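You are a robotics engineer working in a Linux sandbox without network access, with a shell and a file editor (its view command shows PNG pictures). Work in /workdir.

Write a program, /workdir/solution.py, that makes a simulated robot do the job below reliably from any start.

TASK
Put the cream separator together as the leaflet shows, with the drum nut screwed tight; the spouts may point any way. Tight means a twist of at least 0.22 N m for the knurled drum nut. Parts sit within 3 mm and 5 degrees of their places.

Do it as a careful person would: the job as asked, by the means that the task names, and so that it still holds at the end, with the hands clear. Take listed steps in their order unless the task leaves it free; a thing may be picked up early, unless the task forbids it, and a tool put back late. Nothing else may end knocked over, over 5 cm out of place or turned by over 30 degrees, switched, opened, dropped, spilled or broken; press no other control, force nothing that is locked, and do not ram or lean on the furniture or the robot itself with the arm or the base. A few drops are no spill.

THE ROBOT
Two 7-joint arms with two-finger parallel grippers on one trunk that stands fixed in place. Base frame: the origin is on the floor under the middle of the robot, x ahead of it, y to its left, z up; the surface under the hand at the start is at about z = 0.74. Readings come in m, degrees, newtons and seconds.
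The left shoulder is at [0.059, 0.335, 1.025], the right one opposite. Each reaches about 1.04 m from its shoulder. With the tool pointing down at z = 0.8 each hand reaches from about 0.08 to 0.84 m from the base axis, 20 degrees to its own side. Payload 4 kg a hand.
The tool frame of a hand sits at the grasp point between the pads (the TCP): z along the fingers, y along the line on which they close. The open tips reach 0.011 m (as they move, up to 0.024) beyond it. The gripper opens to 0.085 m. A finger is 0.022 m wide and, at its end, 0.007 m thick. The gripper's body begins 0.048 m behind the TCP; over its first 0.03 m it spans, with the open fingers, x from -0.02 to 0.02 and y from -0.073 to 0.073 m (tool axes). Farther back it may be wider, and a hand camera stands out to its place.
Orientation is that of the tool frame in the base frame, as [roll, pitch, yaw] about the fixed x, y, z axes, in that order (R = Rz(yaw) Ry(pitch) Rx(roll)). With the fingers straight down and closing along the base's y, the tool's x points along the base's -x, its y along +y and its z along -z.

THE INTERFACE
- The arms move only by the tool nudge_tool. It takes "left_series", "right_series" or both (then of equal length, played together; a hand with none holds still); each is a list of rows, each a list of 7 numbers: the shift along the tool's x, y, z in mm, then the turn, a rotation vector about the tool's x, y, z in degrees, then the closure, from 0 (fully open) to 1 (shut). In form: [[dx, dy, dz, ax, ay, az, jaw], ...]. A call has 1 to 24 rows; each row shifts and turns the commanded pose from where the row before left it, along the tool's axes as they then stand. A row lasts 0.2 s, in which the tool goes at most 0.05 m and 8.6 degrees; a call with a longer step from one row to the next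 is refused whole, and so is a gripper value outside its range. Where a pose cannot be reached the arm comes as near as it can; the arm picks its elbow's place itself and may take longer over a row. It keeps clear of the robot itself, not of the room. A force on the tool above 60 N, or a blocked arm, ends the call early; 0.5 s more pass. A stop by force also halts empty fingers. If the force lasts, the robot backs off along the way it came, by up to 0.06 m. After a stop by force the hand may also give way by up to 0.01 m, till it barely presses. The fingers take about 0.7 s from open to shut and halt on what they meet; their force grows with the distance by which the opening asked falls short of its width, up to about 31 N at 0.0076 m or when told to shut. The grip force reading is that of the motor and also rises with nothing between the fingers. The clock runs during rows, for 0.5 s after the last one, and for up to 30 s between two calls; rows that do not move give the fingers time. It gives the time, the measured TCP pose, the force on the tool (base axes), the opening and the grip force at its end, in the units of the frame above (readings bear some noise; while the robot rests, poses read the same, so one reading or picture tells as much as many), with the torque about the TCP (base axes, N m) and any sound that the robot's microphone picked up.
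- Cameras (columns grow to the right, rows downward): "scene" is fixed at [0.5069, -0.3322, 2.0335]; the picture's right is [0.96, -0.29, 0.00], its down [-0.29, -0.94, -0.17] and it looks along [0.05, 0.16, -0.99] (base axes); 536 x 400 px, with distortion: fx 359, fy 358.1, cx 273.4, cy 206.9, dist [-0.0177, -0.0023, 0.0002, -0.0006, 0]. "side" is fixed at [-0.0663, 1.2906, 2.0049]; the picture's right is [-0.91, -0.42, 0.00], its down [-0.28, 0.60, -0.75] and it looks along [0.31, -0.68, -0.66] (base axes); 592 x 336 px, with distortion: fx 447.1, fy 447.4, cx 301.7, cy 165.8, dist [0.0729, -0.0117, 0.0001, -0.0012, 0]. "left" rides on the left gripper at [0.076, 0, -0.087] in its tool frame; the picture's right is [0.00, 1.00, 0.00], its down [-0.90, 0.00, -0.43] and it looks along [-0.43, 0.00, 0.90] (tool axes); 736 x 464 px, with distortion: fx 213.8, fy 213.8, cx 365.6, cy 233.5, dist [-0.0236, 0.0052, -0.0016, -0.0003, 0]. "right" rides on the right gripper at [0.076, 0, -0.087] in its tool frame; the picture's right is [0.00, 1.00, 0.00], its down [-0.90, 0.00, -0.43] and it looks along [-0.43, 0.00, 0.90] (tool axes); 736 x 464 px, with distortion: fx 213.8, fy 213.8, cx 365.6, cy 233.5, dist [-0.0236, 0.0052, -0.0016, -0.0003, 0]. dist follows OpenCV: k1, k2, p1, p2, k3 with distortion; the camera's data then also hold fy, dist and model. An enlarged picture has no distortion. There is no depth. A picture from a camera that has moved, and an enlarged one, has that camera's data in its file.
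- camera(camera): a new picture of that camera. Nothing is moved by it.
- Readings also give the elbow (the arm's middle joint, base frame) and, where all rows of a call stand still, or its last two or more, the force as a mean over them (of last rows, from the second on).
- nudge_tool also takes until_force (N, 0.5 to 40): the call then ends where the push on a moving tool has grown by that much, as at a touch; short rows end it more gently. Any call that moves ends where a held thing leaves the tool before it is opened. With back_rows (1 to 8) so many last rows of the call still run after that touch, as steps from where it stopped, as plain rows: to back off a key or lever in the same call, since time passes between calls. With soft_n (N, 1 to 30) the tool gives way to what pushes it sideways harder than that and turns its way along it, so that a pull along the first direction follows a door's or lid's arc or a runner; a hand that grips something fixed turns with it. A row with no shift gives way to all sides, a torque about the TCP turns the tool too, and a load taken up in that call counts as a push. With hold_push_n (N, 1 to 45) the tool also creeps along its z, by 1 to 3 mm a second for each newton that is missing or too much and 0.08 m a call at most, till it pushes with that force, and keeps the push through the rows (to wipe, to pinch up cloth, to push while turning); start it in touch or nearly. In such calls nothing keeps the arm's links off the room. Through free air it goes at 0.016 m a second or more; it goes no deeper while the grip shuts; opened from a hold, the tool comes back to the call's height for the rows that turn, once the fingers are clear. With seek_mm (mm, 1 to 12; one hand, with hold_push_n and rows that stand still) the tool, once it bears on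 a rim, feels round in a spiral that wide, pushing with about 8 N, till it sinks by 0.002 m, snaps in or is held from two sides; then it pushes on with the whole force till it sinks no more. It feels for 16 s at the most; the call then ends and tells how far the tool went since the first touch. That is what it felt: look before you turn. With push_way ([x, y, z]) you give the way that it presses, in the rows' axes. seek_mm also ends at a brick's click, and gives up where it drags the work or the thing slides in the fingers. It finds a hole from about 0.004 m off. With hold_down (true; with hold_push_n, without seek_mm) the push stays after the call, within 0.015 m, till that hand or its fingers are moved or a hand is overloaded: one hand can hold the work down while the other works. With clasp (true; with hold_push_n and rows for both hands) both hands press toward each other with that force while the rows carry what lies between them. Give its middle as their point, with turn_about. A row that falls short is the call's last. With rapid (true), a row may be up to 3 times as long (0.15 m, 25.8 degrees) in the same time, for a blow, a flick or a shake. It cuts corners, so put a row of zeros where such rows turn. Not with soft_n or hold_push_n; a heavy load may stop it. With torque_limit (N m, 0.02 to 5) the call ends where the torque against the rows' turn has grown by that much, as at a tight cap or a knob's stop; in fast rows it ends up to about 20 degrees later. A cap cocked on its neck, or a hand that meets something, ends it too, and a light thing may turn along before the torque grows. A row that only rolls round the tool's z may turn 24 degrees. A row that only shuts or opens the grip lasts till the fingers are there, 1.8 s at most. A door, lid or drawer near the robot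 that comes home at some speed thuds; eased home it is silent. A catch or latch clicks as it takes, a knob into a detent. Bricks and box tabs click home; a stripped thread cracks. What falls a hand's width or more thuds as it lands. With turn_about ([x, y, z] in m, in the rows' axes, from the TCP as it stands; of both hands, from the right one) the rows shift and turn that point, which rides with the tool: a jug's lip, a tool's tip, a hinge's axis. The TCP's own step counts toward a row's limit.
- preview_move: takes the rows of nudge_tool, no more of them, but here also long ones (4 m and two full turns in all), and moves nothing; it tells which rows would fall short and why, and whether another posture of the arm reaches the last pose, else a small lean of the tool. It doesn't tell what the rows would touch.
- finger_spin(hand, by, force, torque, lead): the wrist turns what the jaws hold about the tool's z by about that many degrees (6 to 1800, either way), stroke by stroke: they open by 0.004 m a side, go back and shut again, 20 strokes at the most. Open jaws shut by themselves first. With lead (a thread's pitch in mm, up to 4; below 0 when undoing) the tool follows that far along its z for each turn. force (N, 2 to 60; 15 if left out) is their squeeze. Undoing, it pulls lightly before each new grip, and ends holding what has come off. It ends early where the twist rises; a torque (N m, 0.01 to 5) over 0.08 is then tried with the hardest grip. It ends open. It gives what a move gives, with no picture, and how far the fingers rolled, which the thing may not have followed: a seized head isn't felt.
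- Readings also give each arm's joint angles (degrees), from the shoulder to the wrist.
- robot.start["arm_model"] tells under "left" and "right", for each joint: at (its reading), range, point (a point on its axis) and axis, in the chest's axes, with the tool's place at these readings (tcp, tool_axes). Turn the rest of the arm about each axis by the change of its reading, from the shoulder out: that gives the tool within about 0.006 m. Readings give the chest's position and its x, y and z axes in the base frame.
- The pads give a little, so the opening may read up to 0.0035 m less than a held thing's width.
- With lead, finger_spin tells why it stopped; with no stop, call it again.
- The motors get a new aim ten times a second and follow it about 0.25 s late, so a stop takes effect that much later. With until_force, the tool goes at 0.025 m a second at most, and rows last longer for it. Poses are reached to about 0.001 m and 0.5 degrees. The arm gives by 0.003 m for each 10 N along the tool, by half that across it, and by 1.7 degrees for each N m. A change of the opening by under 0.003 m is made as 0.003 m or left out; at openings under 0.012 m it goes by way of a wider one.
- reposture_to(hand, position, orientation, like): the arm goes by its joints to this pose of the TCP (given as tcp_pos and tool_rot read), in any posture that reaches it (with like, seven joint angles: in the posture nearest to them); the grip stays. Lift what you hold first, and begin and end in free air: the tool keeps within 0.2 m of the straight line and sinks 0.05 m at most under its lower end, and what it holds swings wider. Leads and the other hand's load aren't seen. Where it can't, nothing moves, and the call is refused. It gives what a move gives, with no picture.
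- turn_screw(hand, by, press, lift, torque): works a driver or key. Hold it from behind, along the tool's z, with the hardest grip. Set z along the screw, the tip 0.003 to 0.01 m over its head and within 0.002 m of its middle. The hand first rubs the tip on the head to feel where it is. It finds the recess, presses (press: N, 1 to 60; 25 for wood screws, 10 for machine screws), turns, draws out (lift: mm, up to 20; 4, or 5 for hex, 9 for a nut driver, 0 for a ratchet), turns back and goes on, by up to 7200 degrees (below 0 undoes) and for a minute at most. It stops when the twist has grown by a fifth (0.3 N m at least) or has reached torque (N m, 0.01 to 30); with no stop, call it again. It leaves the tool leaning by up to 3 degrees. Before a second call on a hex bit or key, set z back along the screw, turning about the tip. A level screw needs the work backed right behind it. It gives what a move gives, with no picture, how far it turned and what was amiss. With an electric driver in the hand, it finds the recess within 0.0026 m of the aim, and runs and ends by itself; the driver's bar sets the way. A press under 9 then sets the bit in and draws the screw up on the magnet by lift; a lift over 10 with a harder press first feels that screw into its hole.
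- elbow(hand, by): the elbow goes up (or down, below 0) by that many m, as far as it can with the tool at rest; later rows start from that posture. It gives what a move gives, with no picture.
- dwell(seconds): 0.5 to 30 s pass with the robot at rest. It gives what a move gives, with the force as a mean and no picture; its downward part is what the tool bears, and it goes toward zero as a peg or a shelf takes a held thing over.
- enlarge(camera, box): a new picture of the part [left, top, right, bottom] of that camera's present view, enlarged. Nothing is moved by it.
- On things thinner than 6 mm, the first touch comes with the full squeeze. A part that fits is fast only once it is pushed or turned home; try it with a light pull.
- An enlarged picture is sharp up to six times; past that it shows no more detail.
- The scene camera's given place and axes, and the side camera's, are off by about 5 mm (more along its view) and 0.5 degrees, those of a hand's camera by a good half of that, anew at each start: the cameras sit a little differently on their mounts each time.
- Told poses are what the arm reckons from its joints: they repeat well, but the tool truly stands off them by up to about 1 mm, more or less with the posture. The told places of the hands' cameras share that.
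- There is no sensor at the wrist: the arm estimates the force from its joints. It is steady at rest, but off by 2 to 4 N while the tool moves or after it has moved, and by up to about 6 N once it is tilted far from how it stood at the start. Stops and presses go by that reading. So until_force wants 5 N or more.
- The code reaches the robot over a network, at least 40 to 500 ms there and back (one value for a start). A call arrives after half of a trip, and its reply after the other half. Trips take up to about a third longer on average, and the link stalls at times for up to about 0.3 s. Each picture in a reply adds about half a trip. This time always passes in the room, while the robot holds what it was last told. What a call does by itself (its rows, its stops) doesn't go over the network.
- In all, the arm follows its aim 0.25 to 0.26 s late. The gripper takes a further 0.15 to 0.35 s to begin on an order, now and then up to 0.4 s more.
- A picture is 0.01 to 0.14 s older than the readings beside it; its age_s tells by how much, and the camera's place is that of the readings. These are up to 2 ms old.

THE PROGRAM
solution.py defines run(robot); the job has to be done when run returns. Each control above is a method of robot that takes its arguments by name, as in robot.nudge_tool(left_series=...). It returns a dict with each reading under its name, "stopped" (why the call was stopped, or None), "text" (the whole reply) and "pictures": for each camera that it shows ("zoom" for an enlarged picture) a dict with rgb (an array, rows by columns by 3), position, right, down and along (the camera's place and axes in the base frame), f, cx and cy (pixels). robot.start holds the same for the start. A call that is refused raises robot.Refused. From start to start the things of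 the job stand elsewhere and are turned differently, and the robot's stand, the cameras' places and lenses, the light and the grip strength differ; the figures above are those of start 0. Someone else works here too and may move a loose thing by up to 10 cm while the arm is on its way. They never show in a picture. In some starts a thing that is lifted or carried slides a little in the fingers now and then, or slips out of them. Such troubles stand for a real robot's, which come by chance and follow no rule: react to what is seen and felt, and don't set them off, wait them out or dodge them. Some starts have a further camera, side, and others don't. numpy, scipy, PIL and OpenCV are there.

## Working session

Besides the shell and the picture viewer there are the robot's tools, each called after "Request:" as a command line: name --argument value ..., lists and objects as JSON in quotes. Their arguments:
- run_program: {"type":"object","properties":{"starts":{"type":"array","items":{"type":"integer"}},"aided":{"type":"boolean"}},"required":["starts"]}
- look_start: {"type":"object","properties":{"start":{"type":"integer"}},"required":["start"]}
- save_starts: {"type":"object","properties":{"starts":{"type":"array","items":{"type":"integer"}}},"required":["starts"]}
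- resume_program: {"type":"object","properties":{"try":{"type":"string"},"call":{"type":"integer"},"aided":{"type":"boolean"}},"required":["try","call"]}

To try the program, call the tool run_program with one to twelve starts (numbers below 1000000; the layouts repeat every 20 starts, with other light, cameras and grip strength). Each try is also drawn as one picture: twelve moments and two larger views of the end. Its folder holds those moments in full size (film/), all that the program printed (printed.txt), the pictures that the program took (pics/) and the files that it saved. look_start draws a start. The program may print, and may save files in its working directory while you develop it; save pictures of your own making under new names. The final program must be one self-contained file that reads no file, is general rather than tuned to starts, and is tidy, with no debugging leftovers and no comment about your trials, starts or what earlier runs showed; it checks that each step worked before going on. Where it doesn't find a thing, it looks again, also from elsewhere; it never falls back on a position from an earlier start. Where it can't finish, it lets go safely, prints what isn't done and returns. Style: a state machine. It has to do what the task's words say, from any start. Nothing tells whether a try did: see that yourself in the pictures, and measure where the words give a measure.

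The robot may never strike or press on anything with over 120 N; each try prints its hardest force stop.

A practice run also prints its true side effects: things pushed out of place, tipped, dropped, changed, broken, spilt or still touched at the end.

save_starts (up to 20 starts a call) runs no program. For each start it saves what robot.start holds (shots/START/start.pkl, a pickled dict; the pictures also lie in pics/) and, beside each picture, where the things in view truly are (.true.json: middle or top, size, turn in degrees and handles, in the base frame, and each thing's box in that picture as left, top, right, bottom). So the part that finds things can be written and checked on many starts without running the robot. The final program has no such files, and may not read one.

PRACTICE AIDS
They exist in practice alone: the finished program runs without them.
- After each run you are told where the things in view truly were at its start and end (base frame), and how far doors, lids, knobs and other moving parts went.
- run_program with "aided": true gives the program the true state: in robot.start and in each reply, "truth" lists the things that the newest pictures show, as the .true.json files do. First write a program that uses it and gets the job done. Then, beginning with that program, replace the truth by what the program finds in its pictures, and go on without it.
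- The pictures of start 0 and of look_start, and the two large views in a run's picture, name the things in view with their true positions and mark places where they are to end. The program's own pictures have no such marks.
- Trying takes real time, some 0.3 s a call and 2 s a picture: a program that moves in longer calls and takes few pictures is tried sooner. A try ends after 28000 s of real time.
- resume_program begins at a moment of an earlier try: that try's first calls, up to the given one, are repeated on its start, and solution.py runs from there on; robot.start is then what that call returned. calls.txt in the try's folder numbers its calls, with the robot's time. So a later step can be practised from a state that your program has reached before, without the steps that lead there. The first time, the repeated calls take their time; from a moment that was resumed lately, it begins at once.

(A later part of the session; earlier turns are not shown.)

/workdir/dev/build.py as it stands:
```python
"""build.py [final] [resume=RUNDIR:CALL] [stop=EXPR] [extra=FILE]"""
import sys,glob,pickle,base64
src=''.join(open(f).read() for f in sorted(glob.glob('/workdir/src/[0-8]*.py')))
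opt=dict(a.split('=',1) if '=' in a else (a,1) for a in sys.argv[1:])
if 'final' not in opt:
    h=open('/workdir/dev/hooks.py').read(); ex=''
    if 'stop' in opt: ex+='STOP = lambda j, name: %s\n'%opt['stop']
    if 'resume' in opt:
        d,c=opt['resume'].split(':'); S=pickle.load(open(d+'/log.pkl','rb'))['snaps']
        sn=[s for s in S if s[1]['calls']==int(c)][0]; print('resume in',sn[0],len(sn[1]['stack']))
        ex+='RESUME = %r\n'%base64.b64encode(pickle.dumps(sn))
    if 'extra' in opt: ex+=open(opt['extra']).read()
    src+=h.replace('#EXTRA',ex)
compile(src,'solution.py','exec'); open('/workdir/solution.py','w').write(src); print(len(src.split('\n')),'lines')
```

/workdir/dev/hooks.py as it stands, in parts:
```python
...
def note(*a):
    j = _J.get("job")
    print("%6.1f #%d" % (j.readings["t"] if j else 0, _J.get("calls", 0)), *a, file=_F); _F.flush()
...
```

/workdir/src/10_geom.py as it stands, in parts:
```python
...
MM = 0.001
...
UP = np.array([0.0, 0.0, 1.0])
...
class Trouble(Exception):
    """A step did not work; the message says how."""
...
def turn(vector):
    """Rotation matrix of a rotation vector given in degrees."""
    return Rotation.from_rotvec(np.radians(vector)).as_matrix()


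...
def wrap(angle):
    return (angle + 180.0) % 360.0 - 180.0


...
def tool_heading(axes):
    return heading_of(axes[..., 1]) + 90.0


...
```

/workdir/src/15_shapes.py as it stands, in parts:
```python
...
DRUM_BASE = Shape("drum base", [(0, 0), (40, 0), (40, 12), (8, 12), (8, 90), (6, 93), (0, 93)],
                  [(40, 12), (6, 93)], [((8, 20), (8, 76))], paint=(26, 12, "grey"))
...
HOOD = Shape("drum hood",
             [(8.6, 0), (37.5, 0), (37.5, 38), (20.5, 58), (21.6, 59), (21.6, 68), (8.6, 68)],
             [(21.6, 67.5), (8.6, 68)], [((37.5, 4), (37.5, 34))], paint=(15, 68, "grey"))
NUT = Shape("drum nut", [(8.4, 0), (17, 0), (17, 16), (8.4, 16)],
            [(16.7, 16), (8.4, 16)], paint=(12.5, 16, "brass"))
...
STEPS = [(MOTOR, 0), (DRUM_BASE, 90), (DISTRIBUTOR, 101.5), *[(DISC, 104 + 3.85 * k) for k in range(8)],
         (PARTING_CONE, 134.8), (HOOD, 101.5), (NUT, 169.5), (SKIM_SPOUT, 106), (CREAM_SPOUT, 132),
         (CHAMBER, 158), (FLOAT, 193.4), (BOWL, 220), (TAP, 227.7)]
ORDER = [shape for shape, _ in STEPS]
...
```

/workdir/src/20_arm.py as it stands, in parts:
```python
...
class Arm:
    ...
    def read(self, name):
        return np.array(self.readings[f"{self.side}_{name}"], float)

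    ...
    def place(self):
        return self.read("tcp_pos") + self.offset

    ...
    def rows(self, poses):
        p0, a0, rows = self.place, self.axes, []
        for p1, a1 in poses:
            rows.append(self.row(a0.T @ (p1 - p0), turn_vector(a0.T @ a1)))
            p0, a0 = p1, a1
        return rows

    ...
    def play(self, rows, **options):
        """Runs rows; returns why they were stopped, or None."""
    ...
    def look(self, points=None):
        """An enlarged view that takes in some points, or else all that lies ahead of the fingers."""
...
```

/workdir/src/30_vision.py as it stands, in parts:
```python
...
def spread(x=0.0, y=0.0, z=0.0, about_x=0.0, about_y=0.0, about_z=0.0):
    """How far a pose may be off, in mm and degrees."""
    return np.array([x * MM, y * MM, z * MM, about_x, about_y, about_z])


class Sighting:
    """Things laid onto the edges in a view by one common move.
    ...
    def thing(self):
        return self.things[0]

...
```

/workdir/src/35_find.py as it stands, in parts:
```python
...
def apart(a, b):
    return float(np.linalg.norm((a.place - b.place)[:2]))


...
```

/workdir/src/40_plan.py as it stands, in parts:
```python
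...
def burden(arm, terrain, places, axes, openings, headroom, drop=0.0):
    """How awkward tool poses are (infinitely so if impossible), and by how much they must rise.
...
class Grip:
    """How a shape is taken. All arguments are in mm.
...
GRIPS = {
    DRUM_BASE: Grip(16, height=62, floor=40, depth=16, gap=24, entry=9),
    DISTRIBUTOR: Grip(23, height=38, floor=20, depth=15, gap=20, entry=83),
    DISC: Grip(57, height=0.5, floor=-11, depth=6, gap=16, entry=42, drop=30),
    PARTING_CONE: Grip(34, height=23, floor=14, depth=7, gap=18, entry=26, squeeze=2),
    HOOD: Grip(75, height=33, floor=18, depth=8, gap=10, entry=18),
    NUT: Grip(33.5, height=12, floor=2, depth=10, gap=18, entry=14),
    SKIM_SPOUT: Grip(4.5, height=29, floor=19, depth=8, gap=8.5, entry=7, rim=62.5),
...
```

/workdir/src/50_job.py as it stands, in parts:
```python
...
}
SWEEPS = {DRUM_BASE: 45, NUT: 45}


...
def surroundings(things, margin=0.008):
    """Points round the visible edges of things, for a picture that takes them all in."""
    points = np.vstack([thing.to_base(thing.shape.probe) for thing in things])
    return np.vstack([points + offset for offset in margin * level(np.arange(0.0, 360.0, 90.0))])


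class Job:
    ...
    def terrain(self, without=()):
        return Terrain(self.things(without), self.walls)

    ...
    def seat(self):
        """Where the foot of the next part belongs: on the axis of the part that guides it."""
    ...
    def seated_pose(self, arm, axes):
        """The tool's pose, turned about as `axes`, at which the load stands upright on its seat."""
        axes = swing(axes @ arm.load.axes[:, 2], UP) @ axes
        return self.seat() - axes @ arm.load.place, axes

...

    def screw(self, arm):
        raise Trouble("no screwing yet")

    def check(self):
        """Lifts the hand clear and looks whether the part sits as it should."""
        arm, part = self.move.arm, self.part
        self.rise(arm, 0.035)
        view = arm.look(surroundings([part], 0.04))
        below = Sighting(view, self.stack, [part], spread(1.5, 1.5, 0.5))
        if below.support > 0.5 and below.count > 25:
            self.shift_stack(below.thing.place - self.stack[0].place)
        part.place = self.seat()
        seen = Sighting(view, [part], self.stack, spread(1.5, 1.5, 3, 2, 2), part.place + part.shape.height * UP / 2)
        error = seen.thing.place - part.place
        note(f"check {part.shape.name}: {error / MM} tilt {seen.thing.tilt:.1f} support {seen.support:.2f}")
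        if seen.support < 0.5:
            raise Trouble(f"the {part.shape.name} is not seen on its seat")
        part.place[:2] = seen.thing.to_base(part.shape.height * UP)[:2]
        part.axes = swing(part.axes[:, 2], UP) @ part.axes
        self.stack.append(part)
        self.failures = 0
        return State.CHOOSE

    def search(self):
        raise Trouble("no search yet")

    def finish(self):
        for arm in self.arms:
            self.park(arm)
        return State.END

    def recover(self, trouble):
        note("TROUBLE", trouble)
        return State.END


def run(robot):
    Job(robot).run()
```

```bash
cd /workdir && grep -E "NUT|rest torque|torque_limit|TROUBLE|Error|until" runs/015_start10/out.txt | cut -c1-230 | sed 's/{.torque_limit.: 0.35}//; s/\. nudge_tool r//'
```

```text
 429.8 #217      n=3 {'until_force': 8.0} p=[ 630.  -207.3  952.9] f=[0.7 0.  0.3] tq=[-0.08  0.15 -0.05] w=32.8 j=[17 41 10 63 -6 76  2]  
 432.4 #219      n=11 {'until_force': 8.0} p=[ 629.2 -206.8  946.1] f=[-0.1 -0.7  1.3] tq=[-0.02  0.11  0.16] w=32.5 j=[17 41 10 65 -6 74  2] stopped in row 6 (right hand): the force on the tool changed by as much as
 434.8 #220      n=8  p=[ 629.2 -206.6  945.8] f=[ 0.8 -0.1  2.9] tq=[0.07 0.25 0.02] w=32.5 j=[ 24  43  24  64 -15  76 -52]  
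 436.0 #221 rest torque [0.04, 0.25, 0.0] [0.6, 0.1, 2.9] turned to -59.801919873770856
 437.4 #223 NUT 0 [-0.66 -0.15 11.52] None
 447.3 #226      n=15  p=[ 629.5 -207.2  945.5] f=[-1.1 -1.8 -0.4] tq=[-0.12  0.07  0.  ] w=33.6 j=[ 23  43  23  64 -15  76 -52]  
 448.5 #227 rest torque [-0.19, 0.05, -0.06] [-1.0, -2.3, -0.5] turned to -59.99930193706493
 449.9 #229 NUT 1 [-0.32 -0.19 10.81] None
 459.7 #232      n=15  p=[ 629.9 -207.1  945.5] f=[-0.6 -0.3  2.7] tq=[-0.17  0.17  0.07] w=33.9 j=[ 24  43  24  64 -16  77 -52]  
 460.9 #233 rest torque [-0.16, 0.14, 0.06] [-0.8, -0.4, 3.0] turned to -60.098603920924944
 462.3 #235 NUT 2 [-0.25 -0.06 10.2 ] None
 474.7 #238      n=15  p=[ 629.4 -207.3  944. ] f=[ 0.8 -0.5 -0.3] tq=[0.06 0.15 0.06] w=32.5 j=[ 24  43  24  64 -16  76 -52]  
 475.9 #239 rest torque [0.07, 0.14, 0.05] [0.8, -0.3, -0.4] turned to -60.09755658832185
 477.3 #241 NUT 3 [-0.32  0.02  9.52] None
 487.5 #244      n=15  p=[ 629.7 -207.1  944. ] f=[ 1.3  0.9 -1.2] tq=[-0.24  0.4  -0.18] w=33.6 j=[ 23  43  23  64 -16  76 -52]  
 488.7 #245 rest torque [-0.25, 0.4, -0.22] [1.2, 1.1, -1.2] turned to -59.79790568571883
 489.9 #247 NUT 4 [-0.51 -0.14  8.74] None
 499.2 #250      n=15  p=[ 629.9 -207.   942.7] f=[-0.3 -0.1  1.3] tq=[0.05 0.06 0.  ] w=33.9 j=[ 23  43  23  64 -15  76 -53]  
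 500.4 #251 rest torque [0.04, 0.08, -0.02] [-0.8, -0.1, 1.2] turned to -60.49842926668151
 501.8 #253 NUT 5 [-0.49 -0.05  8.08] None
 513.4 #256      n=15  p=[ 629.7 -207.   941.9] f=[ 0.4  0.9 -1. ] tq=[-0.31  0.08  0.06] w=32.5 j=[ 23  43  23  64 -16  76 -52]  
 514.6 #257 rest torque [-0.31, 0.07, 0.05] [0.4, 1.0, -1.0] turned to -59.79685845360913
 516.7 #259 NUT 6 [-0.29 -0.07  7.57] None
 528.6 #262      n=15  p=[ 629.7 -207.2  942. ] f=[-1.3  0.  -0.2] tq=[-0.05  0.11  0.16] w=33.6 j=[ 23  43  23  64 -15  76 -52]  
 529.9 #263 rest torque [-0.05, 0.11, 0.12] [-1.3, 0.1, -0.3] turned to -59.99930193706493
 531.2 #265 NUT 7 [-0.09 -0.06  6.71] None
 541.0 #268      n=15  p=[ 629.7 -206.9  940.5] f=[ 0.3  1.8 -0.1] tq=[-0.03 -0.16  0.  ] w=33.9 j=[ 23  43  23  64 -15  76 -53]  
 542.3 #269 rest torque [-0.09, -0.12, 0.0] [0.2, 1.5, -0.2] turned to -60.0000001276029
 543.6 #271 NUT 8 [-0.47 -0.24  6.19] None
 554.6 #274      n=15  p=[ 629.7 -206.7  940.1] f=[-0.1  1.1 -2.1] tq=[-0.27  0.08 -0.08] w=32.5 j=[ 24  43  24  64 -16  76 -52]  
 555.8 #275 rest torque [-0.25, 0.06, -0.07] [-0.6, 1.0, -3.1] turned to -60.09825479587727
 557.9 #277 NUT 9 [-0.43  0.01  5.61] None
 567.9 #280      n=15  p=[ 629.7 -207.   939.9] f=[ 0.4 -0.2 -0.1] tq=[-0.13  0.16 -0.07] w=33.6 j=[ 24  43  24  65 -16  76 -52]  
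 569.2 #281 rest torque [-0.16, 0.18, -0.11] [0.6, 0.2, -0.1] turned to -60.201920097079665
 570.5 #283 NUT 10 [-0.31 -0.17  4.97] None
 582.2 #286      n=15  p=[ 629.6 -206.8  938.6] f=[ 0.8  0.4 -2.3] tq=[-0.13  0.26  0.02] w=33.6 j=[ 23  43  23  65 -15  76 -52]  
 583.5 #287 rest torque [-0.14, 0.29, 0.02] [0.6, 0.8, -3.0] turned to -60.098952911446986
 585.6 #289 NUT 11 [-0.31 -0.22  4.36] None
 597.6 #292      n=15  p=[ 629.9 -207.3  938.5] f=[-0.2 -0.8 -1.8] tq=[-0.15 -0.1   0.04] w=32.5 j=[ 24  43  24  65 -16  75 -52]  
 598.9 #293 rest torque [-0.11, -0.06, 0.03] [-0.6, -0.5, -2.0] turned to -59.89930188921426
 600.4 #295 NUT 12 [-0.25 -0.1   3.52] None
 611.2 #298      n=15  p=[ 629.2 -206.3  938.4] f=[-0.7  1.3  0.8] tq=[-0.36 -0.08 -0.07] w=33.6 j=[ 24  43  24  65 -16  75 -52]  
 612.5 #299 rest torque [-0.32, -0.08, -0.1] [-0.8, 1.6, 0.2] turned to -59.99930193706493
 613.8 #301 NUT 13 [-0.27 -0.12  2.78] None
 624.1 #304      n=15  p=[ 629.6 -207.   937.4] f=[0.8 0.  0.6] tq=[-0.25  0.24  0.08] w=33.9 j=[ 24  43  24  65 -16  75 -52]  
 625.4 #305 rest torque [-0.32, 0.27, 0.05] [0.8, 0.8, 0.5] turned to -60.09790561553689
 626.8 #307 NUT 14 [-0.43 -0.25  2.06] None
 637.8 #310      n=15  p=[ 629.8 -207.1  936. ] f=[-1.   0.7 -1. ] tq=[-0.06  0.13  0.05] w=32.5 j=[ 23  43  23  65 -15  75 -52]  
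 639.0 #311 rest torque [-0.07, 0.1, 0.06] [-1.5, 1.0, -1.9] turned to -59.798952911446975
 641.2 #313 NUT 15 [-0.4  -0.15  1.49] None
 653.1 #316      n=15  p=[ 629.8 -206.8  935.8] f=[-0.5 -2.5 -0.3] tq=[0.09 0.13 0.06] w=33.6 j=[ 24  43  24  65 -16  75 -52]  
 654.3 #317 rest torque [0.08, 0.12, 0.04] [0.0, -1.3, -0.5] turned to -60.20314183188236
 655.7 #319 NUT 16 [-0.23 -0.21  0.84] None
 665.5 #322      n=15  p=[ 629.7 -207.2  935.5] f=[ 0.   0.8 -0.2] tq=[-0.2   0.28  0.05] w=33.9 j=[ 24  43  24  65 -16  75 -52]  
 666.8 #323 rest torque [-0.16, 0.24, 0.01] [0.2, 0.9, -0.2] turned to -60.00017459681345
 668.1 #325 NUT 17 [-0.36 -0.11  0.04] None
 677.4 #328      n=15  p=[ 629.7 -206.5  934.7] f=[-0.4  0.8 -1. ] tq=[-0.19 -0.07 -0.06] w=32.5 j=[ 19  42  13  66  -9  73 -14] stopped in row 12 (right hand): the torque grew by the amount ask
 678.6 #329 rest torque [-0.18, -0.05, -0.1] [-0.6, 1.1, -1.3] turned to -16.99720750155899
 680.0 #331 NUT 18 [-0.45 -0.02 -0.59] stopped in row 12 (right hand): the torque grew by the amount asked; the commanded pose is now the measured one
 686.2 #334      n=15  p=[ 629.  -206.8  934.5] f=[-1.2  2.3 -2.1] tq=[-0.28  0.09 -0.1 ] w=33.3 j=[10 42 -4 66  3 72 49] stopped in row 3 (right hand): the torque grew by the amount asked; the 
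 687.5 #335 rest torque [-0.32, 0.07, -0.08] [-1.4, 2.4, -1.8] turned to 52.80139623220569
 688.8 #337 NUT 19 [-0.72 -0.24 -0.39] stopped in row 3 (right hand): the torque grew by the amount asked; the commanded pose is now the measured one
 688.8 #337 TROUBLE end
```

```bash
cd /workdir && cat > solution.py <<'EOF'
import numpy as np
F=open("out.txt","w")
def show(n,r):
    extra=[l for l in r["text"].split("\n") if not l.startswith(("left","right","chest","t:"))]
    print(n,r["t"],np.array(r["right_tcp_pos"])*1000,r["right_tool_rot"],r["right_wrist_force"],r["right_torque"],r["right_grip_width"],r["right_grasp_force"],[e[:150] for e in extra],file=F)
def run(robot):
    r=robot.enlarge(camera="right",box=[266,230,466,356]); print([t for t in r.get("truth",[]) if "nut" in str(t)],file=F)
    r=robot.nudge_tool(right_series=[[0,0,0,0,0,0,1]]); show("shut",r)
    for k in range(30):
        r=robot.nudge_tool(right_series=[[0,0,0,0,0,1.0 if k<16 else 4.0,1],[0,0,0,0,0,0,1]]); r.pop("truth",None); show("turn",r)
    r=robot.nudge_tool(right_series=[[0,0,0,0,0,0,0.5]]); show("open",r)
    r=robot.enlarge(camera="right",box=[266,230,466,356]); print([t for t in r.get("truth",[]) if "nut" in str(t)],file=F)
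    F.close()
EOF
```

```text
(no output)
```

Request:
resume_program --try "015_start10" --call 337 --aided true

```text
start 10: the program ran to its end; ended at 728 s after 34 calls; force stops 0; side effects: none; picture: runs/016_start10/film.png
truly, at the start (base frame, m): separator motor base middle [0.629, -0.207, 0.796], turned -95.0 degrees; drum base middle [0.445, -0.035, 0.787], turned -167.0 degrees; brass distributor middle [0.451, -0.217, 0.768], turned -155.0 degrees; cone disc middle [0.457, 0.245, 0.771], turned -79.0 degrees; cone disc middle [0.474, 0.158, 0.771], turned -79.0 degrees; cone disc middle [0.49, 0.072, 0.771], turned -79.0 degrees; cone disc middle [0.544, 0.261, 0.771], turned -79.0 degrees; cone disc middle [0.56, 0.174, 0.771], turned -79.0 degrees; cone disc middle [0.576, 0.088, 0.771], turned -79.0 degrees; cone disc middle [0.63, 0.277, 0.771], turned -79.0 degrees; cone disc middle [0.647, 0.191, 0.771], turned -79.0 degrees; blue parting cone middle [0.663, 0.104, 0.776], turned -79.0 degrees; drum hood middle [0.696, -0.409, 0.774], turned -69.0 degrees; white skim spout middle [0.462, -0.42, 0.756], turned 0.0 degrees; yellow cream spout middle [0.891, -0.319, 0.756], turned 157.0 degrees; float chamber middle [0.663, -0.639, 0.774], turned 65.0 degrees
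truly, at the end (base frame, m): separator motor base middle [0.629, -0.207, 0.796], turned -95.0 degrees; drum base middle [0.629, -0.207, 0.875], turned 171.0 degrees; drum hood middle [0.63, -0.207, 0.875], turned -76.0 degrees; white skim spout middle [0.462, -0.42, 0.756], turned 0.0 degrees; yellow cream spout middle [0.891, -0.319, 0.756], turned 157.0 degrees; float chamber middle [0.663, -0.639, 0.774], turned 65.0 degrees; orange float middle [0.58, -0.056, 0.751], turned -28.0 degrees; milk hopper middle [0.929, -0.572, 0.79], turned -158.0 degrees; black tap key middle [0.714, 0.041, 0.75], turned -90.0 degrees; knurled drum nut middle [0.629, -0.207, 0.917], turned 135.0 degrees; tap key stand middle [0.725, 0.002, 0.753], turned -79.0 degrees; drying board middle [0.56, 0.175, 0.761], turned -79.0 degrees
```

```bash
cd /workdir && cut -c1-420 runs/016_start10/out.txt
```

```text
[{'name': 'knurled drum nut', 'centre': [0.629, -0.207, 0.917], 'size': [0.034, 0.032, 0.016], 'yaw': 142.0, 'tilt': 0, 'foot_top_z': [0.909, 0.925]}]
shut 691.2 [ 628.9 -207.   934.5] [179.5, -0.4, 62.7] [-0.9, 1.6, -1.6] [-0.33, 0.1, -0.12] 0.0333 31.1 []
turn 692.3 [ 629.  -206.9  934.5] [179.5, -0.4, 61.7] [0.4, 1.9, -1.9] [-0.3, 0.18, -0.09] 0.0333 30.8 []
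turn 693.5 [ 629.1 -207.1  934.5] [179.5, -0.4, 60.8] [0.7, 0.9, -1.7] [-0.16, 0.21, -0.07] 0.0333 30.5 []
turn 694.6 [ 629.  -207.1  934.5] [179.5, -0.4, 59.8] [0.5, 0.7, -1.3] [-0.16, 0.25, -0.07] 0.0333 30.2 []
turn 695.8 [ 629.  -207.1  934.5] [179.5, -0.4, 58.8] [0.7, 0.9, -1.0] [-0.23, 0.36, -0.1] 0.0333 31.0 []
turn 696.9 [ 629.1 -207.   934.5] [179.5, -0.4, 57.9] [0.2, 1.1, -1.0] [-0.25, 0.19, -0.07] 0.0333 30.5 []
turn 698.1 [ 629.  -207.   934.5] [179.5, -0.4, 57.0] [-0.1, 0.9, -0.9] [-0.27, 0.13, -0.03] 0.0333 30.3 []
turn 699.2 [ 629.  -206.9  934.5] [179.5, -0.4, 56.5] [0.2, 0.7, -1.3] [-0.27, 0.15, 0.28] 0.0333 30.8 []
turn 700.4 [ 629.1 -206.9  934.5] [179.6, -0.3, 55.8] [0.5, 0.6, -1.5] [-0.29, 0.2, 0.43] 0.0333 30.8 []
turn 701.5 [ 629.  -206.9  934.5] [179.6, -0.3, 54.5] [0.0, 0.5, -1.2] [-0.17, 0.16, 0.37] 0.0336 31.0 []
turn 702.7 [ 629.1 -206.9  934.4] [179.7, -0.2, 53.7] [-0.1, 0.5, -0.8] [-0.19, 0.07, 0.38] 0.0336 31.3 []
turn 703.9 [ 629.1 -206.9  934.4] [179.7, -0.2, 52.4] [-0.1, 0.8, -1.1] [-0.13, 0.15, 0.36] 0.0336 31.1 []
turn 705.0 [ 629.1 -206.9  934.4] [179.6, -0.4, 51.6] [0.1, 0.5, -1.3] [-0.16, 0.18, 0.28] 0.0336 30.9 []
turn 706.2 [ 629.1 -206.8  934.4] [179.6, -0.4, 50.7] [0.2, 0.9, -1.1] [-0.18, 0.25, 0.26] 0.0336 31.4 []
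turn 707.3 [ 629.1 -206.8  934.4] [179.7, -0.4, 49.6] [-0.4, 0.7, -1.4] [-0.22, 0.23, 0.3] 0.0339 30.4 []
turn 708.5 [ 629.1 -206.9  934.4] [179.8, -0.3, 48.2] [0.2, 1.0, -1.7] [-0.26, 0.31, 0.34] 0.0339 30.1 []
turn 709.6 [ 629.1 -207.   934.4] [179.8, -0.3, 47.3] [-0.4, 0.8, -1.3] [-0.29, 0.16, 0.29] 0.0339 30.5 []
turn 710.8 [ 629.  -206.9  934.3] [179.7, -0.5, 43.3] [-1.4, 0.7, -0.7] [-0.25, -0.09, 0.28] 0.0339 30.5 []
turn 711.9 [ 629.2 -206.8  934.3] [179.8, -0.5, 39.0] [-0.5, 0.6, -1.1] [-0.23, 0.25, 0.23] 0.0336 30.2 []
turn 713.1 [ 629.1 -206.9  934.3] [179.9, -0.5, 34.9] [-1.0, 0.5, -1.1] [-0.12, 0.2, -0.04] 0.0333 30.7 []
turn 714.2 [ 629.  -207.   934.3] [-180.0, -0.5, 30.6] [-1.0, 0.3, -1.0] [-0.03, 0.19, -0.11] 0.0328 30.5 []
turn 715.4 [ 629.1 -207.   934.4] [180.0, -0.5, 27.5] [-0.7, 0.8, -1.3] [-0.14, 0.14, 0.32] 0.0325 31.2 []
turn 716.5 [ 629.4 -206.8  934.4] [180.0, -0.5, 23.6] [0.5, 0.7, -1.6] [-0.23, 0.08, 0.48] 0.0328 30.6 []
turn 717.7 [ 629.3 -206.8  934.3] [180.0, -0.5, 19.7] [0.2, 0.2, -0.9] [-0.12, 0.02, 0.41] 0.0333 30.9 []
turn 718.9 [ 629.3 -206.9  934.3] [-180.0, -0.5, 15.6] [-0.1, 1.1, -1.0] [-0.14, -0.01, 0.29] 0.0336 30.8 []
turn 720.0 [ 629.4 -206.9  934.3] [-179.9, -0.5, 11.3] [0.8, 0.3, -0.4] [-0.15, 0.18, 0.25] 0.0339 30.1 []
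turn 721.2 [ 629.4 -206.9  934.2] [-179.9, -0.5, 7.3] [0.1, -0.2, -0.2] [-0.17, 0.13, 0.24] 0.0339 31.6 []
turn 722.3 [ 629.5 -206.9  934.3] [-179.9, -0.5, 3.2] [-0.1, 0.8, 0.1] [-0.24, 0.09, 0.21] 0.0336 31.0 []
turn 723.5 [ 629.4 -206.9  934.3] [-179.9, -0.7, -1.1] [2.6, 1.0, -0.5] [0.03, 0.1, 0.03] 0.0333 30.6 []
turn 724.6 [ 628.9 -206.9  934.3] [-179.9, -0.7, -5.2] [-0.5, 0.8, -0.1] [-0.01, -0.05, -0.02] 0.0328 30.3 []
turn 725.8 [ 629.1 -206.9  934.4] [-179.9, -0.7, -8.6] [-0.1, -0.3, -0.1] [0.01, 0.16, 0.29] 0.0325 30.6 []
open 727.1 [ 629.1 -206.9  934.4] [-179.9, -0.7, -9.1] [-0.2, -0.2, -0.4] [0.03, 0.16, -0.04] 0.0428 0.1 []
[{'name': 'knurled drum nut', 'centre': [0.629, -0.207, 0.917], 'size': [0.034, 0.032, 0.016], 'yaw': 135.0, 'tilt': 0, 'foot_top_z': [0.909, 0.925]}]
```

```bash
cd /workdir && python3 - <<'EOF'
s=open('/workdir/src/50_job.py').read()
s=s.replace('''    def screw(self, arm):
        raise Trouble("no screwing yet")
''','''    def screw(self, arm):
        """Runs the nut down stroke by stroke, and tightens it."""
        grip, load, nut = GRIPS[NUT], arm.load, arm.held
        upright, nut.axes = self.seated_pose(arm, arm.axes)[1], np.eye(3)
        arm.load, seat = None, self.seat()[2]

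        def poses(angles, heights):
            axes = turn(angles[:, None] * UP) @ upright
            feet = self.seat() + np.maximum(heights - seat, 0)[..., None] * UP
            return feet - axes @ load.place, axes

        def turn_to(end, pitch=0.0, push=0.0, **options):
            start = wrap(tool_heading(arm.axes) - tool_heading(upright))
            angles = np.linspace(start, end, int(abs(end - start) / 7.8) + 2)[1:]
            heights = nut.place[2] - push + pitch * (angles - start) / 360
            stopped = arm.play(arm.rows(zip(*poses(angles, heights))), **options)
            nut.place[2] += pitch * (wrap(tool_heading(arm.axes) - tool_heading(upright)) - start) / 360
            nut.place[2] = max(nut.place[2], seat)
            return stopped

        angles = np.arange(-90.0, 91.0, 5.0)
        barred = angles[np.isinf(burden(arm, self.terrain(), *poses(angles, np.array(seat)),
                                        (grip.loose,) * 2, 0.02, 0.002)[0])]
        last = min(barred[barred < 0].max(initial=-95) + 10, -30)
        first = last + max((barred[barred > 0].min(initial=95) - 10 - last) // 30 * 30, 60)
        stopped = turn_to(last, PITCH, MM, torque_limit=0.3)
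        for _ in range(int(3600 / (first - last))):
            arm.grip(grip.loose)
            seen = Sighting(arm.look(surroundings([nut], 0.012)), [nut], self.stack, spread(1, 1, 1.5))
            if seen.support < 0.5 or apart(seen.thing, self.stack[ORDER.index(DRUM_BASE)]) > 0.003:
                raise Trouble("the drum nut is not on the spindle")
            stalled = seen.thing.place[2] - nut.place[2] > 0.25 * MM or nut.place[2] <= seat
            nut.place = seen.thing.place
            note("nut", (nut.place - self.seat()) / MM, stopped, stalled)
            turn_to(first)
            idle = arm.read("torque")[2]
            arm.grip(grip.closed)
            if (stopped or stalled) and nut.place[2] < seat + 1.2 * MM:
                twists = []
                for angle in first - np.arange(2.0, 44.0, 2.0):
                    turn_to(angle)
                    twists.append(arm.read("torque")[2] - idle)
                    if sum(twist > TIGHT for twist in twists) >= 2:
                        note("twists", np.array(twists))
                        arm.load = load
                        return
            stopped = turn_to(last, PITCH, MM * (nut.place[2] > seat + 0.01), torque_limit=0.3)
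        raise Trouble("the drum nut does not come tight")
''')
s=s.replace("SWEEPS = {DRUM_BASE: 45, NUT: 45}","SWEEPS = {DRUM_BASE: 45, NUT: 45}\nPITCH, TIGHT = 2 * MM, 0.32")
open('/workdir/src/50_job.py','w').write(s)
s=open('/workdir/src/15_shapes.py').read()
s=s.replace("(HOOD, 101.5), (NUT, 169.5)","(HOOD, 101.3), (NUT, 169.1)")
open('/workdir/src/15_shapes.py','w').write(s)
s=open('/workdir/src/40_plan.py').read()
s=s.replace("NUT: Grip(33.5, height=12, floor=2, depth=10","NUT: Grip(33.5, height=12, floor=3, depth=10")
open('/workdir/src/40_plan.py','w').write(s)
EOF
python3 dev/build.py resume=runs/010_start10:179 'stop=len(j.stack)>=19'
```

```text
resume in CHOOSE 11
1466 lines
```

Request:
resume_program --try "010_start10" --call 179

```text
start 10: the program ran to its end; ended at 789 s after 198 calls; force stops 0; side effects: cs hopper is still touched; picture: runs/017_start10/film.png
truly, at the start (base frame, m): separator motor base middle [0.629, -0.207, 0.796], turned -95.0 degrees; drum base middle [0.445, -0.035, 0.787], turned -167.0 degrees; brass distributor middle [0.451, -0.217, 0.768], turned -155.0 degrees; cone disc middle [0.457, 0.245, 0.771], turned -79.0 degrees; cone disc middle [0.474, 0.158, 0.771], turned -79.0 degrees; cone disc middle [0.49, 0.072, 0.771], turned -79.0 degrees; cone disc middle [0.544, 0.261, 0.771], turned -79.0 degrees; cone disc middle [0.56, 0.174, 0.771], turned -79.0 degrees; cone disc middle [0.576, 0.088, 0.771], turned -79.0 degrees; cone disc middle [0.63, 0.277, 0.771], turned -79.0 degrees; cone disc middle [0.647, 0.191, 0.771], turned -79.0 degrees; blue parting cone middle [0.663, 0.104, 0.776], turned -79.0 degrees; drum hood middle [0.696, -0.409, 0.774], turned -69.0 degrees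; white skim spout middle [0.462, -0.42, 0.756], turned 0.0 degrees; yellow cream spout middle [0.891, -0.319, 0.756], turned 157.0 degrees; float chamber middle [0.663, -0.639, 0.774], turned 65.0 degrees
truly, at the end (base frame, m): separator motor base middle [0.629, -0.207, 0.796], turned -95.0 degrees; drum base middle [0.629, -0.207, 0.875], turned 171.0 degrees; brass distributor middle [0.63, -0.207, 0.869], turned -161.0 degrees; cone disc middle [0.629, -0.208, 0.879], turned -88.0 degrees; blue parting cone middle [0.629, -0.208, 0.888], turned -91.0 degrees; drum hood middle [0.629, -0.207, 0.875], turned -77.0 degrees; white skim spout middle [0.632, -0.237, 0.862], turned 6.0 degrees; yellow cream spout middle [0.627, -0.185, 0.888], turned -174.0 degrees; float chamber middle [0.629, -0.207, 0.932], turned 65.0 degrees; orange float middle [0.629, -0.208, 0.944], turned -28.0 degrees; milk hopper middle [0.626, -0.203, 1.021], turned -159.0 degrees; black tap key middle [0.714, 0.041, 0.75], turned -90.0 degrees; knurled drum nut middle [0.629, -0.207, 0.917], turned 136.0 degrees; tap key stand middle [0.725, 0.002, 0.753], turned -79.0 degrees; drying board middle [0.56, 0.174, 0.761], turned -79.0 degrees
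stack 18
```

```bash
cd /workdir && grep -v "  \. " runs/017_start10/out.txt | grep -v "see drum nut" | cut -c1-170; tail -8 runs/017_start10/out.txt | cut -c1-250
```

```text
 359.1 #179 == CHOOSE 11 
 359.1 #179 == TAKE 11 parting cone at [662.58 104.45 763.  ] right cost 0.84 lean 20 take 25 put 20
 362.6 #181    see parting cone 1 sup 0.84 n 103 [-0.16  0.28  0.33  0.    0.    0.  ]
 365.5 #183    see parting cone 1 sup 0.88 n 103 [-0.23  0.15  0.5   0.    0.    0.  ]
 368.4 #185 == CARRY 11 
 374.5 #187 == FIT 11 
 374.5 #188    see parting cone 1 sup 0.90 n 79 [ 0.36 -0.2  -0.47 -0.   -0.32 -0.  ]
 374.5 #188    see cone disc 11 sup 0.90 n 263 [ 0.22 -0.03  0.07  0.    0.    0.  ]
 377.4 #190    see parting cone 1 sup 0.90 n 77 [-0.17 -0.35 -0.05 -0.06  0.07 -0.05]
 377.4 #190    see cone disc 11 sup 0.87 n 278 [ 0.09  0.12 -0.13  0.    0.    0.  ]
 383.1 #192 == CHECK 11 
 384.4 #194    see cone disc 11 sup 0.73 n 266 [ 0.16  0.16 -0.2   0.    0.    0.  ]
 384.4 #194    see parting cone 1 sup 0.93 n 106 [ 0.67  0.14  0.06 -0.28  0.11  0.  ]
 384.4 #194 check parting cone: [0.64 0.07 0.06] tilt 0.2 support 0.93
 384.4 #194 == CHOOSE 12 
 384.4 #194 == TAKE 12 drum hood at [ 695.45 -407.53  740.  ] right cost 0.81 lean 0 take 5 put 5
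 388.0 #196    see drum hood 1 sup 0.84 n 77 [ 0.09 -0.3   0.2   0.    0.    0.  ]
 392.2 #198    see drum hood 1 sup 0.86 n 59 [-0.18 -0.42  0.26  0.    0.    0.  ]
 394.5 #199 == CARRY 12 
 400.0 #201 == FIT 12 
 400.0 #202    see drum hood 1 sup 0.84 n 56 [ 0.17 -1.36 -0.41  0.14  0.24  0.26]
 400.0 #202    see parting cone 12 sup 0.79 n 285 [-0.32  0.14  0.11  0.    0.    0.  ]
 404.6 #204    see drum hood 1 sup 0.88 n 59 [ 0.17  0.47 -0.47  0.03  0.12 -0.01]
 404.6 #204    see parting cone 12 sup 0.92 n 123 [ 0.09 -0.4  -0.02  0.    0.    0.  ]
 409.8 #206 == CHECK 12 
 411.0 #208    see parting cone 12 sup 0.91 n 171 [ 0.03  0.22 -0.25  0.    0.    0.  ]
 411.0 #208    see drum hood 1 sup 0.88 n 73 [-0.08  0.29 -0.33  0.27 -0.01  0.  ]
 411.0 #208 check drum hood: [-0.07  0.45 -0.33] tilt 0.3 support 0.88
 411.0 #208 == CHOOSE 13 
 411.0 #208 == TAKE 13 drum nut at [ 593.91 -374.47  740.  ] right cost 0.15 lean 0 take 10 put 10
 420.9 #213 == CARRY 13 
 425.7 #215 == FIT 13 
 425.7 #216    see drum hood 13 sup 0.93 n 207 [ 0.06 -0.12 -0.38  0.    0.    0.  ]
 427.7 #218    see drum hood 13 sup 0.90 n 196 [-0.    0.08 -0.33  0.    0.    0.  ]
 435.3 #222 nut [-0.34 -0.54 11.81] None True
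 449.2 #227 nut [-0.05  0.32 10.99] None False
 462.6 #232 nut [ 0.13  0.01 10.33] None False
 476.8 #237 nut [0.03 0.31 9.63] stopped in row 15 (right hand): the torque grew by the amount asked; the commanded pose is now the measured one False
 490.4 #242 nut [ 0.06 -0.1   8.86] None False
 503.7 #247 nut [-0.37 -0.12  7.82] None False
 516.8 #252 nut [-0.36 -0.02  7.28] None True
 531.8 #257 nut [-0.48  0.09  6.25] None False
 545.3 #262 nut [-0.21 -0.42  5.62] None False
 560.4 #267 nut [-0.29 -0.16  4.78] None False
 573.2 #272 nut [-0.31 -0.05  4.18] stopped in row 14 (right hand): the torque grew by the amount asked; the commanded pose is now the measured one False
 588.8 #277 nut [-0.21 -0.12  3.25] None False
 603.2 #282 nut [-0.59 -0.14  2.4 ] None False
 616.4 #287 nut [-0.44 -0.31  1.46] None False
 631.3 #292 nut [-0.4   0.02  0.49] None False
 644.0 #297 nut [-0.19  0.22  0.09] stopped in row 17 (right hand): the torque grew by the amount asked; the commanded pose is now the measured one True
 656.7 #306 twists [ 0.02  0.   -0.09 -0.02  0.16  0.38  0.63]
 658.5 #307 == CHECK 13 
 659.6 #309    see drum hood 13 sup 0.80 n 179 [-0.08 -0.13 -0.43  0.    0.    0.  ]
 659.6 #309 check drum nut: [-0.41  0.23  0.26] tilt 0.3 support 0.79
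 659.6 #309 == CHOOSE 14 
 659.6 #309 == TAKE 14 skim spout at [ 461.41 -385.22  740.  ] right cost 1.29 lean 0 take -10 put -5
 664.1 #311    see skim spout 1 sup 0.96 n 241 [-0.37 -3.43 -0.14  0.    0.    0.  ]
 667.0 #313    see skim spout 1 sup 0.94 n 205 [ 0.06  0.2  -0.1   0.    0.    0.  ]
 668.8 #314 == CARRY 14 
 675.3 #316 == FIT 14 
 675.3 #317    see skim spout 1 sup 0.92 n 201 [-0.15 -0.85  1.12  0.6  -0.61  0.09]
 680.2 #319    see skim spout 1 sup 0.92 n 153 [ 0.52 -0.41 -0.31  0.09  0.07 -0.57]
 685.1 #321 == CHECK 14 
 687.0 #323    see skim spout 1 sup 0.91 n 179 [-0.06 -0.14 -0.36  0.24  0.18  0.  ]
 687.0 #323 check skim spout: [-0.11 -0.08 -0.36] tilt 0.3 support 0.91
 687.0 #323 == CHOOSE 15 
 687.0 #323 == TAKE 15 cream spout at [ 878.53 -336.62  740.  ] right cost 0.99 lean 30 take 5 put 35
 691.8 #325    see cream spout 1 sup 0.93 n 143 [ 2.73 -3.42 -0.26  0.    0.    0.  ]
 695.6 #327    see cream spout 1 sup 0.92 n 146 [-0.21  0.12 -0.08  0.    0.    0.  ]
 698.4 #329 == CARRY 15 
 704.7 #331 == FIT 15 
 704.7 #332    see cream spout 1 sup 0.90 n 133 [ 0.26  0.69 -0.05  0.8  -0.13  0.65]
 704.7 #332    see skim spout 15 sup 0.88 n 160 [-0.28  0.13  0.19  0.    0.    0.  ]
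 708.8 #334    see cream spout 1 sup 0.94 n 139 [-0.13  0.09  0.23  0.36  0.11  0.21]
 708.8 #334    see skim spout 15 sup 0.80 n 102 [-0.33 -0.11 -0.01  0.    0.    0.  ]
 713.9 #336 == CHECK 15 
 715.0 #338    see skim spout 15 sup 0.80 n 96 [ 0.16 -0.11 -0.24  0.    0.    0.  ]
 715.0 #338    see cream spout 1 sup 0.94 n 136 [ 0.19 -0.38 -0.75  0.11  0.35  0.  ]
 715.0 #338 check cream spout: [ 0.09 -0.35 -0.75] tilt 0.4 support 0.94
 715.0 #338 == CHOOSE 16 
 715.0 #338 == TAKE 16 float chamber at [ 662.51 -638.01  740.  ] right cost 0.05 lean 0 take 0 put 0
 719.0 #340    see float chamber 1 sup 0.94 n 187 [ 0.21 -0.62  0.01  0.    0.    0.  ]
 722.0 #342    see float chamber 1 sup 0.91 n 172 [-0.18  0.35 -0.06  0.    0.    0.  ]
 723.8 #343 == CARRY 16 
 732.1 #346 == FIT 16 
 732.1 #347    see float chamber 1 sup 0.90 n 158 [ 0.41 -0.54 -0.21  0.42 -0.24 -0.41]
 732.1 #347    see cream spout 16 sup 0.82 n 71 [ 0.36 -0.07  0.37  0.    0.    0.  ]
 735.0 #349    see float chamber 1 sup 0.90 n 159 [ 0.11  0.29 -0.29  0.24  0.07 -0.12]
 735.0 #349    see cream spout 16 sup 0.90 n 64 [ 0.07 -0.09  0.08  0.    0.    0.  ]
 740.6 #351 == CHECK 16 
 741.8 #353    see cream spout 16 sup 0.84 n 65 [-0.05  0.26  0.14  0.    0.    0.  ]
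 741.8 #353    see float chamber 1 sup 0.92 n 183 [-0.25 -0.13 -0.18  0.07  0.17  0.  ]
 741.8 #353 check float chamber: [-0.35 -0.09 -0.18] tilt 0.2 support 0.92
 741.8 #353 == CHOOSE 17 
 741.8 #353 == TAKE 17 float at [579.52 -54.68 740.  ] right cost 1.09 lean 10 take 5 put 5
 744.8 #355    see float 1 sup 0.94 n 68 [-0.89 -0.81  0.73  0.    0.    0.  ]
 753.5 #357    see float 1 sup 0.93 n 67 [0.18 0.05 1.54 0.   0.   0.  ]
 756.0 #358 == CARRY 17 
 761.1 #360 == FIT 17 
 761.1 #361    see float 1 sup 0.93 n 53 [ 0.09  0.46 -1.17 -0.18 -0.72 -0.06]
 761.1 #361    see float chamber 17 sup 0.85 n 134 [-0.04 -0.18 -0.05  0.    0.    0.  ]
 764.4 #363    see float 1 sup 0.98 n 54 [-0.06 -0.68 -0.63  0.29  0.48  0.07]
 764.4 #363    see float chamber 17 sup 0.83 n 89 [-0.23  0.13 -0.04  0.    0.    0.  ]
 767.7 #365 == CHECK 17 
 768.9 #367    see float chamber 17 sup 0.81 n 125 [ 0.51  0.09 -0.28  0.    0.    0.  ]
 768.9 #367    see float 1 sup 0.94 n 68 [-0.03 -0.13  1.01 -0.    0.15  0.  ]
 768.9 #367 check float: [-0.05 -0.13  1.01] tilt 0.2 support 0.94
 768.9 #367 == CHOOSE 18 
 768.9 #367 == TAKE 18 bowl at [ 927.86 -570.55  740.  ] right cost 1.09 lean 40 take 5 put 5
 773.1 #369    see bowl 1 sup 0.87 n 129 [0.76 0.52 1.13 0.   0.   0.  ]
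 776.5 #371    see bowl 1 sup 0.85 n 90 [-0.05 -0.03  0.52  0.    0.    0.  ]
 779.5 #373 == CARRY 18 
 788.5 #376 == FIT 18 
 788.5 #377    see bowl 1 sup 0.91 n 112 [ 0.31 -2.06 -0.62  3.02  0.05  4.27]
 788.5 #377    see float 18 sup 0.00 n 0 [0. 0. 0. 0. 0. 0.]
 788.5 #377 TROUBLE the separator is not where it was
 779.5 #373 == CARRY 18 
 781.0 #374     . nudge_tool r n=4  p=[ 915.9 -473.2  846.2] f=[-0.4  0.1 -2.3] tq=[ 0.01  0.08 -0.07] w=4.5 j=[-18  67 -11  44  -7  32  26]  
 786.8 #375     . nudge_tool r n=24  p=[ 672.9 -178.5 1073.9] f=[-0.9 -0.2 -3.3] tq=[0.34 0.05 0.1 ] w=4.8 j=[ 28  20  14  91   6  31 -15]  
 788.5 #376     . nudge_tool r n=5  p=[ 615.7 -109.9 1073.8] f=[-0.4 -0.2 -2.5] tq=[ 0.27  0.14 -0.1 ] w=4.8 j=[ 45  17  20  95  17  33 -34]  
 788.5 #376 == FIT 18 
 788.5 #377    see bowl 1 sup 0.91 n 112 [ 0.31 -2.06 -0.62  3.02  0.05  4.27]
 788.5 #377    see float 18 sup 0.00 n 0 [0. 0. 0. 0. 0. 0.]
 788.5 #377 TROUBLE the separator is not where it was
```

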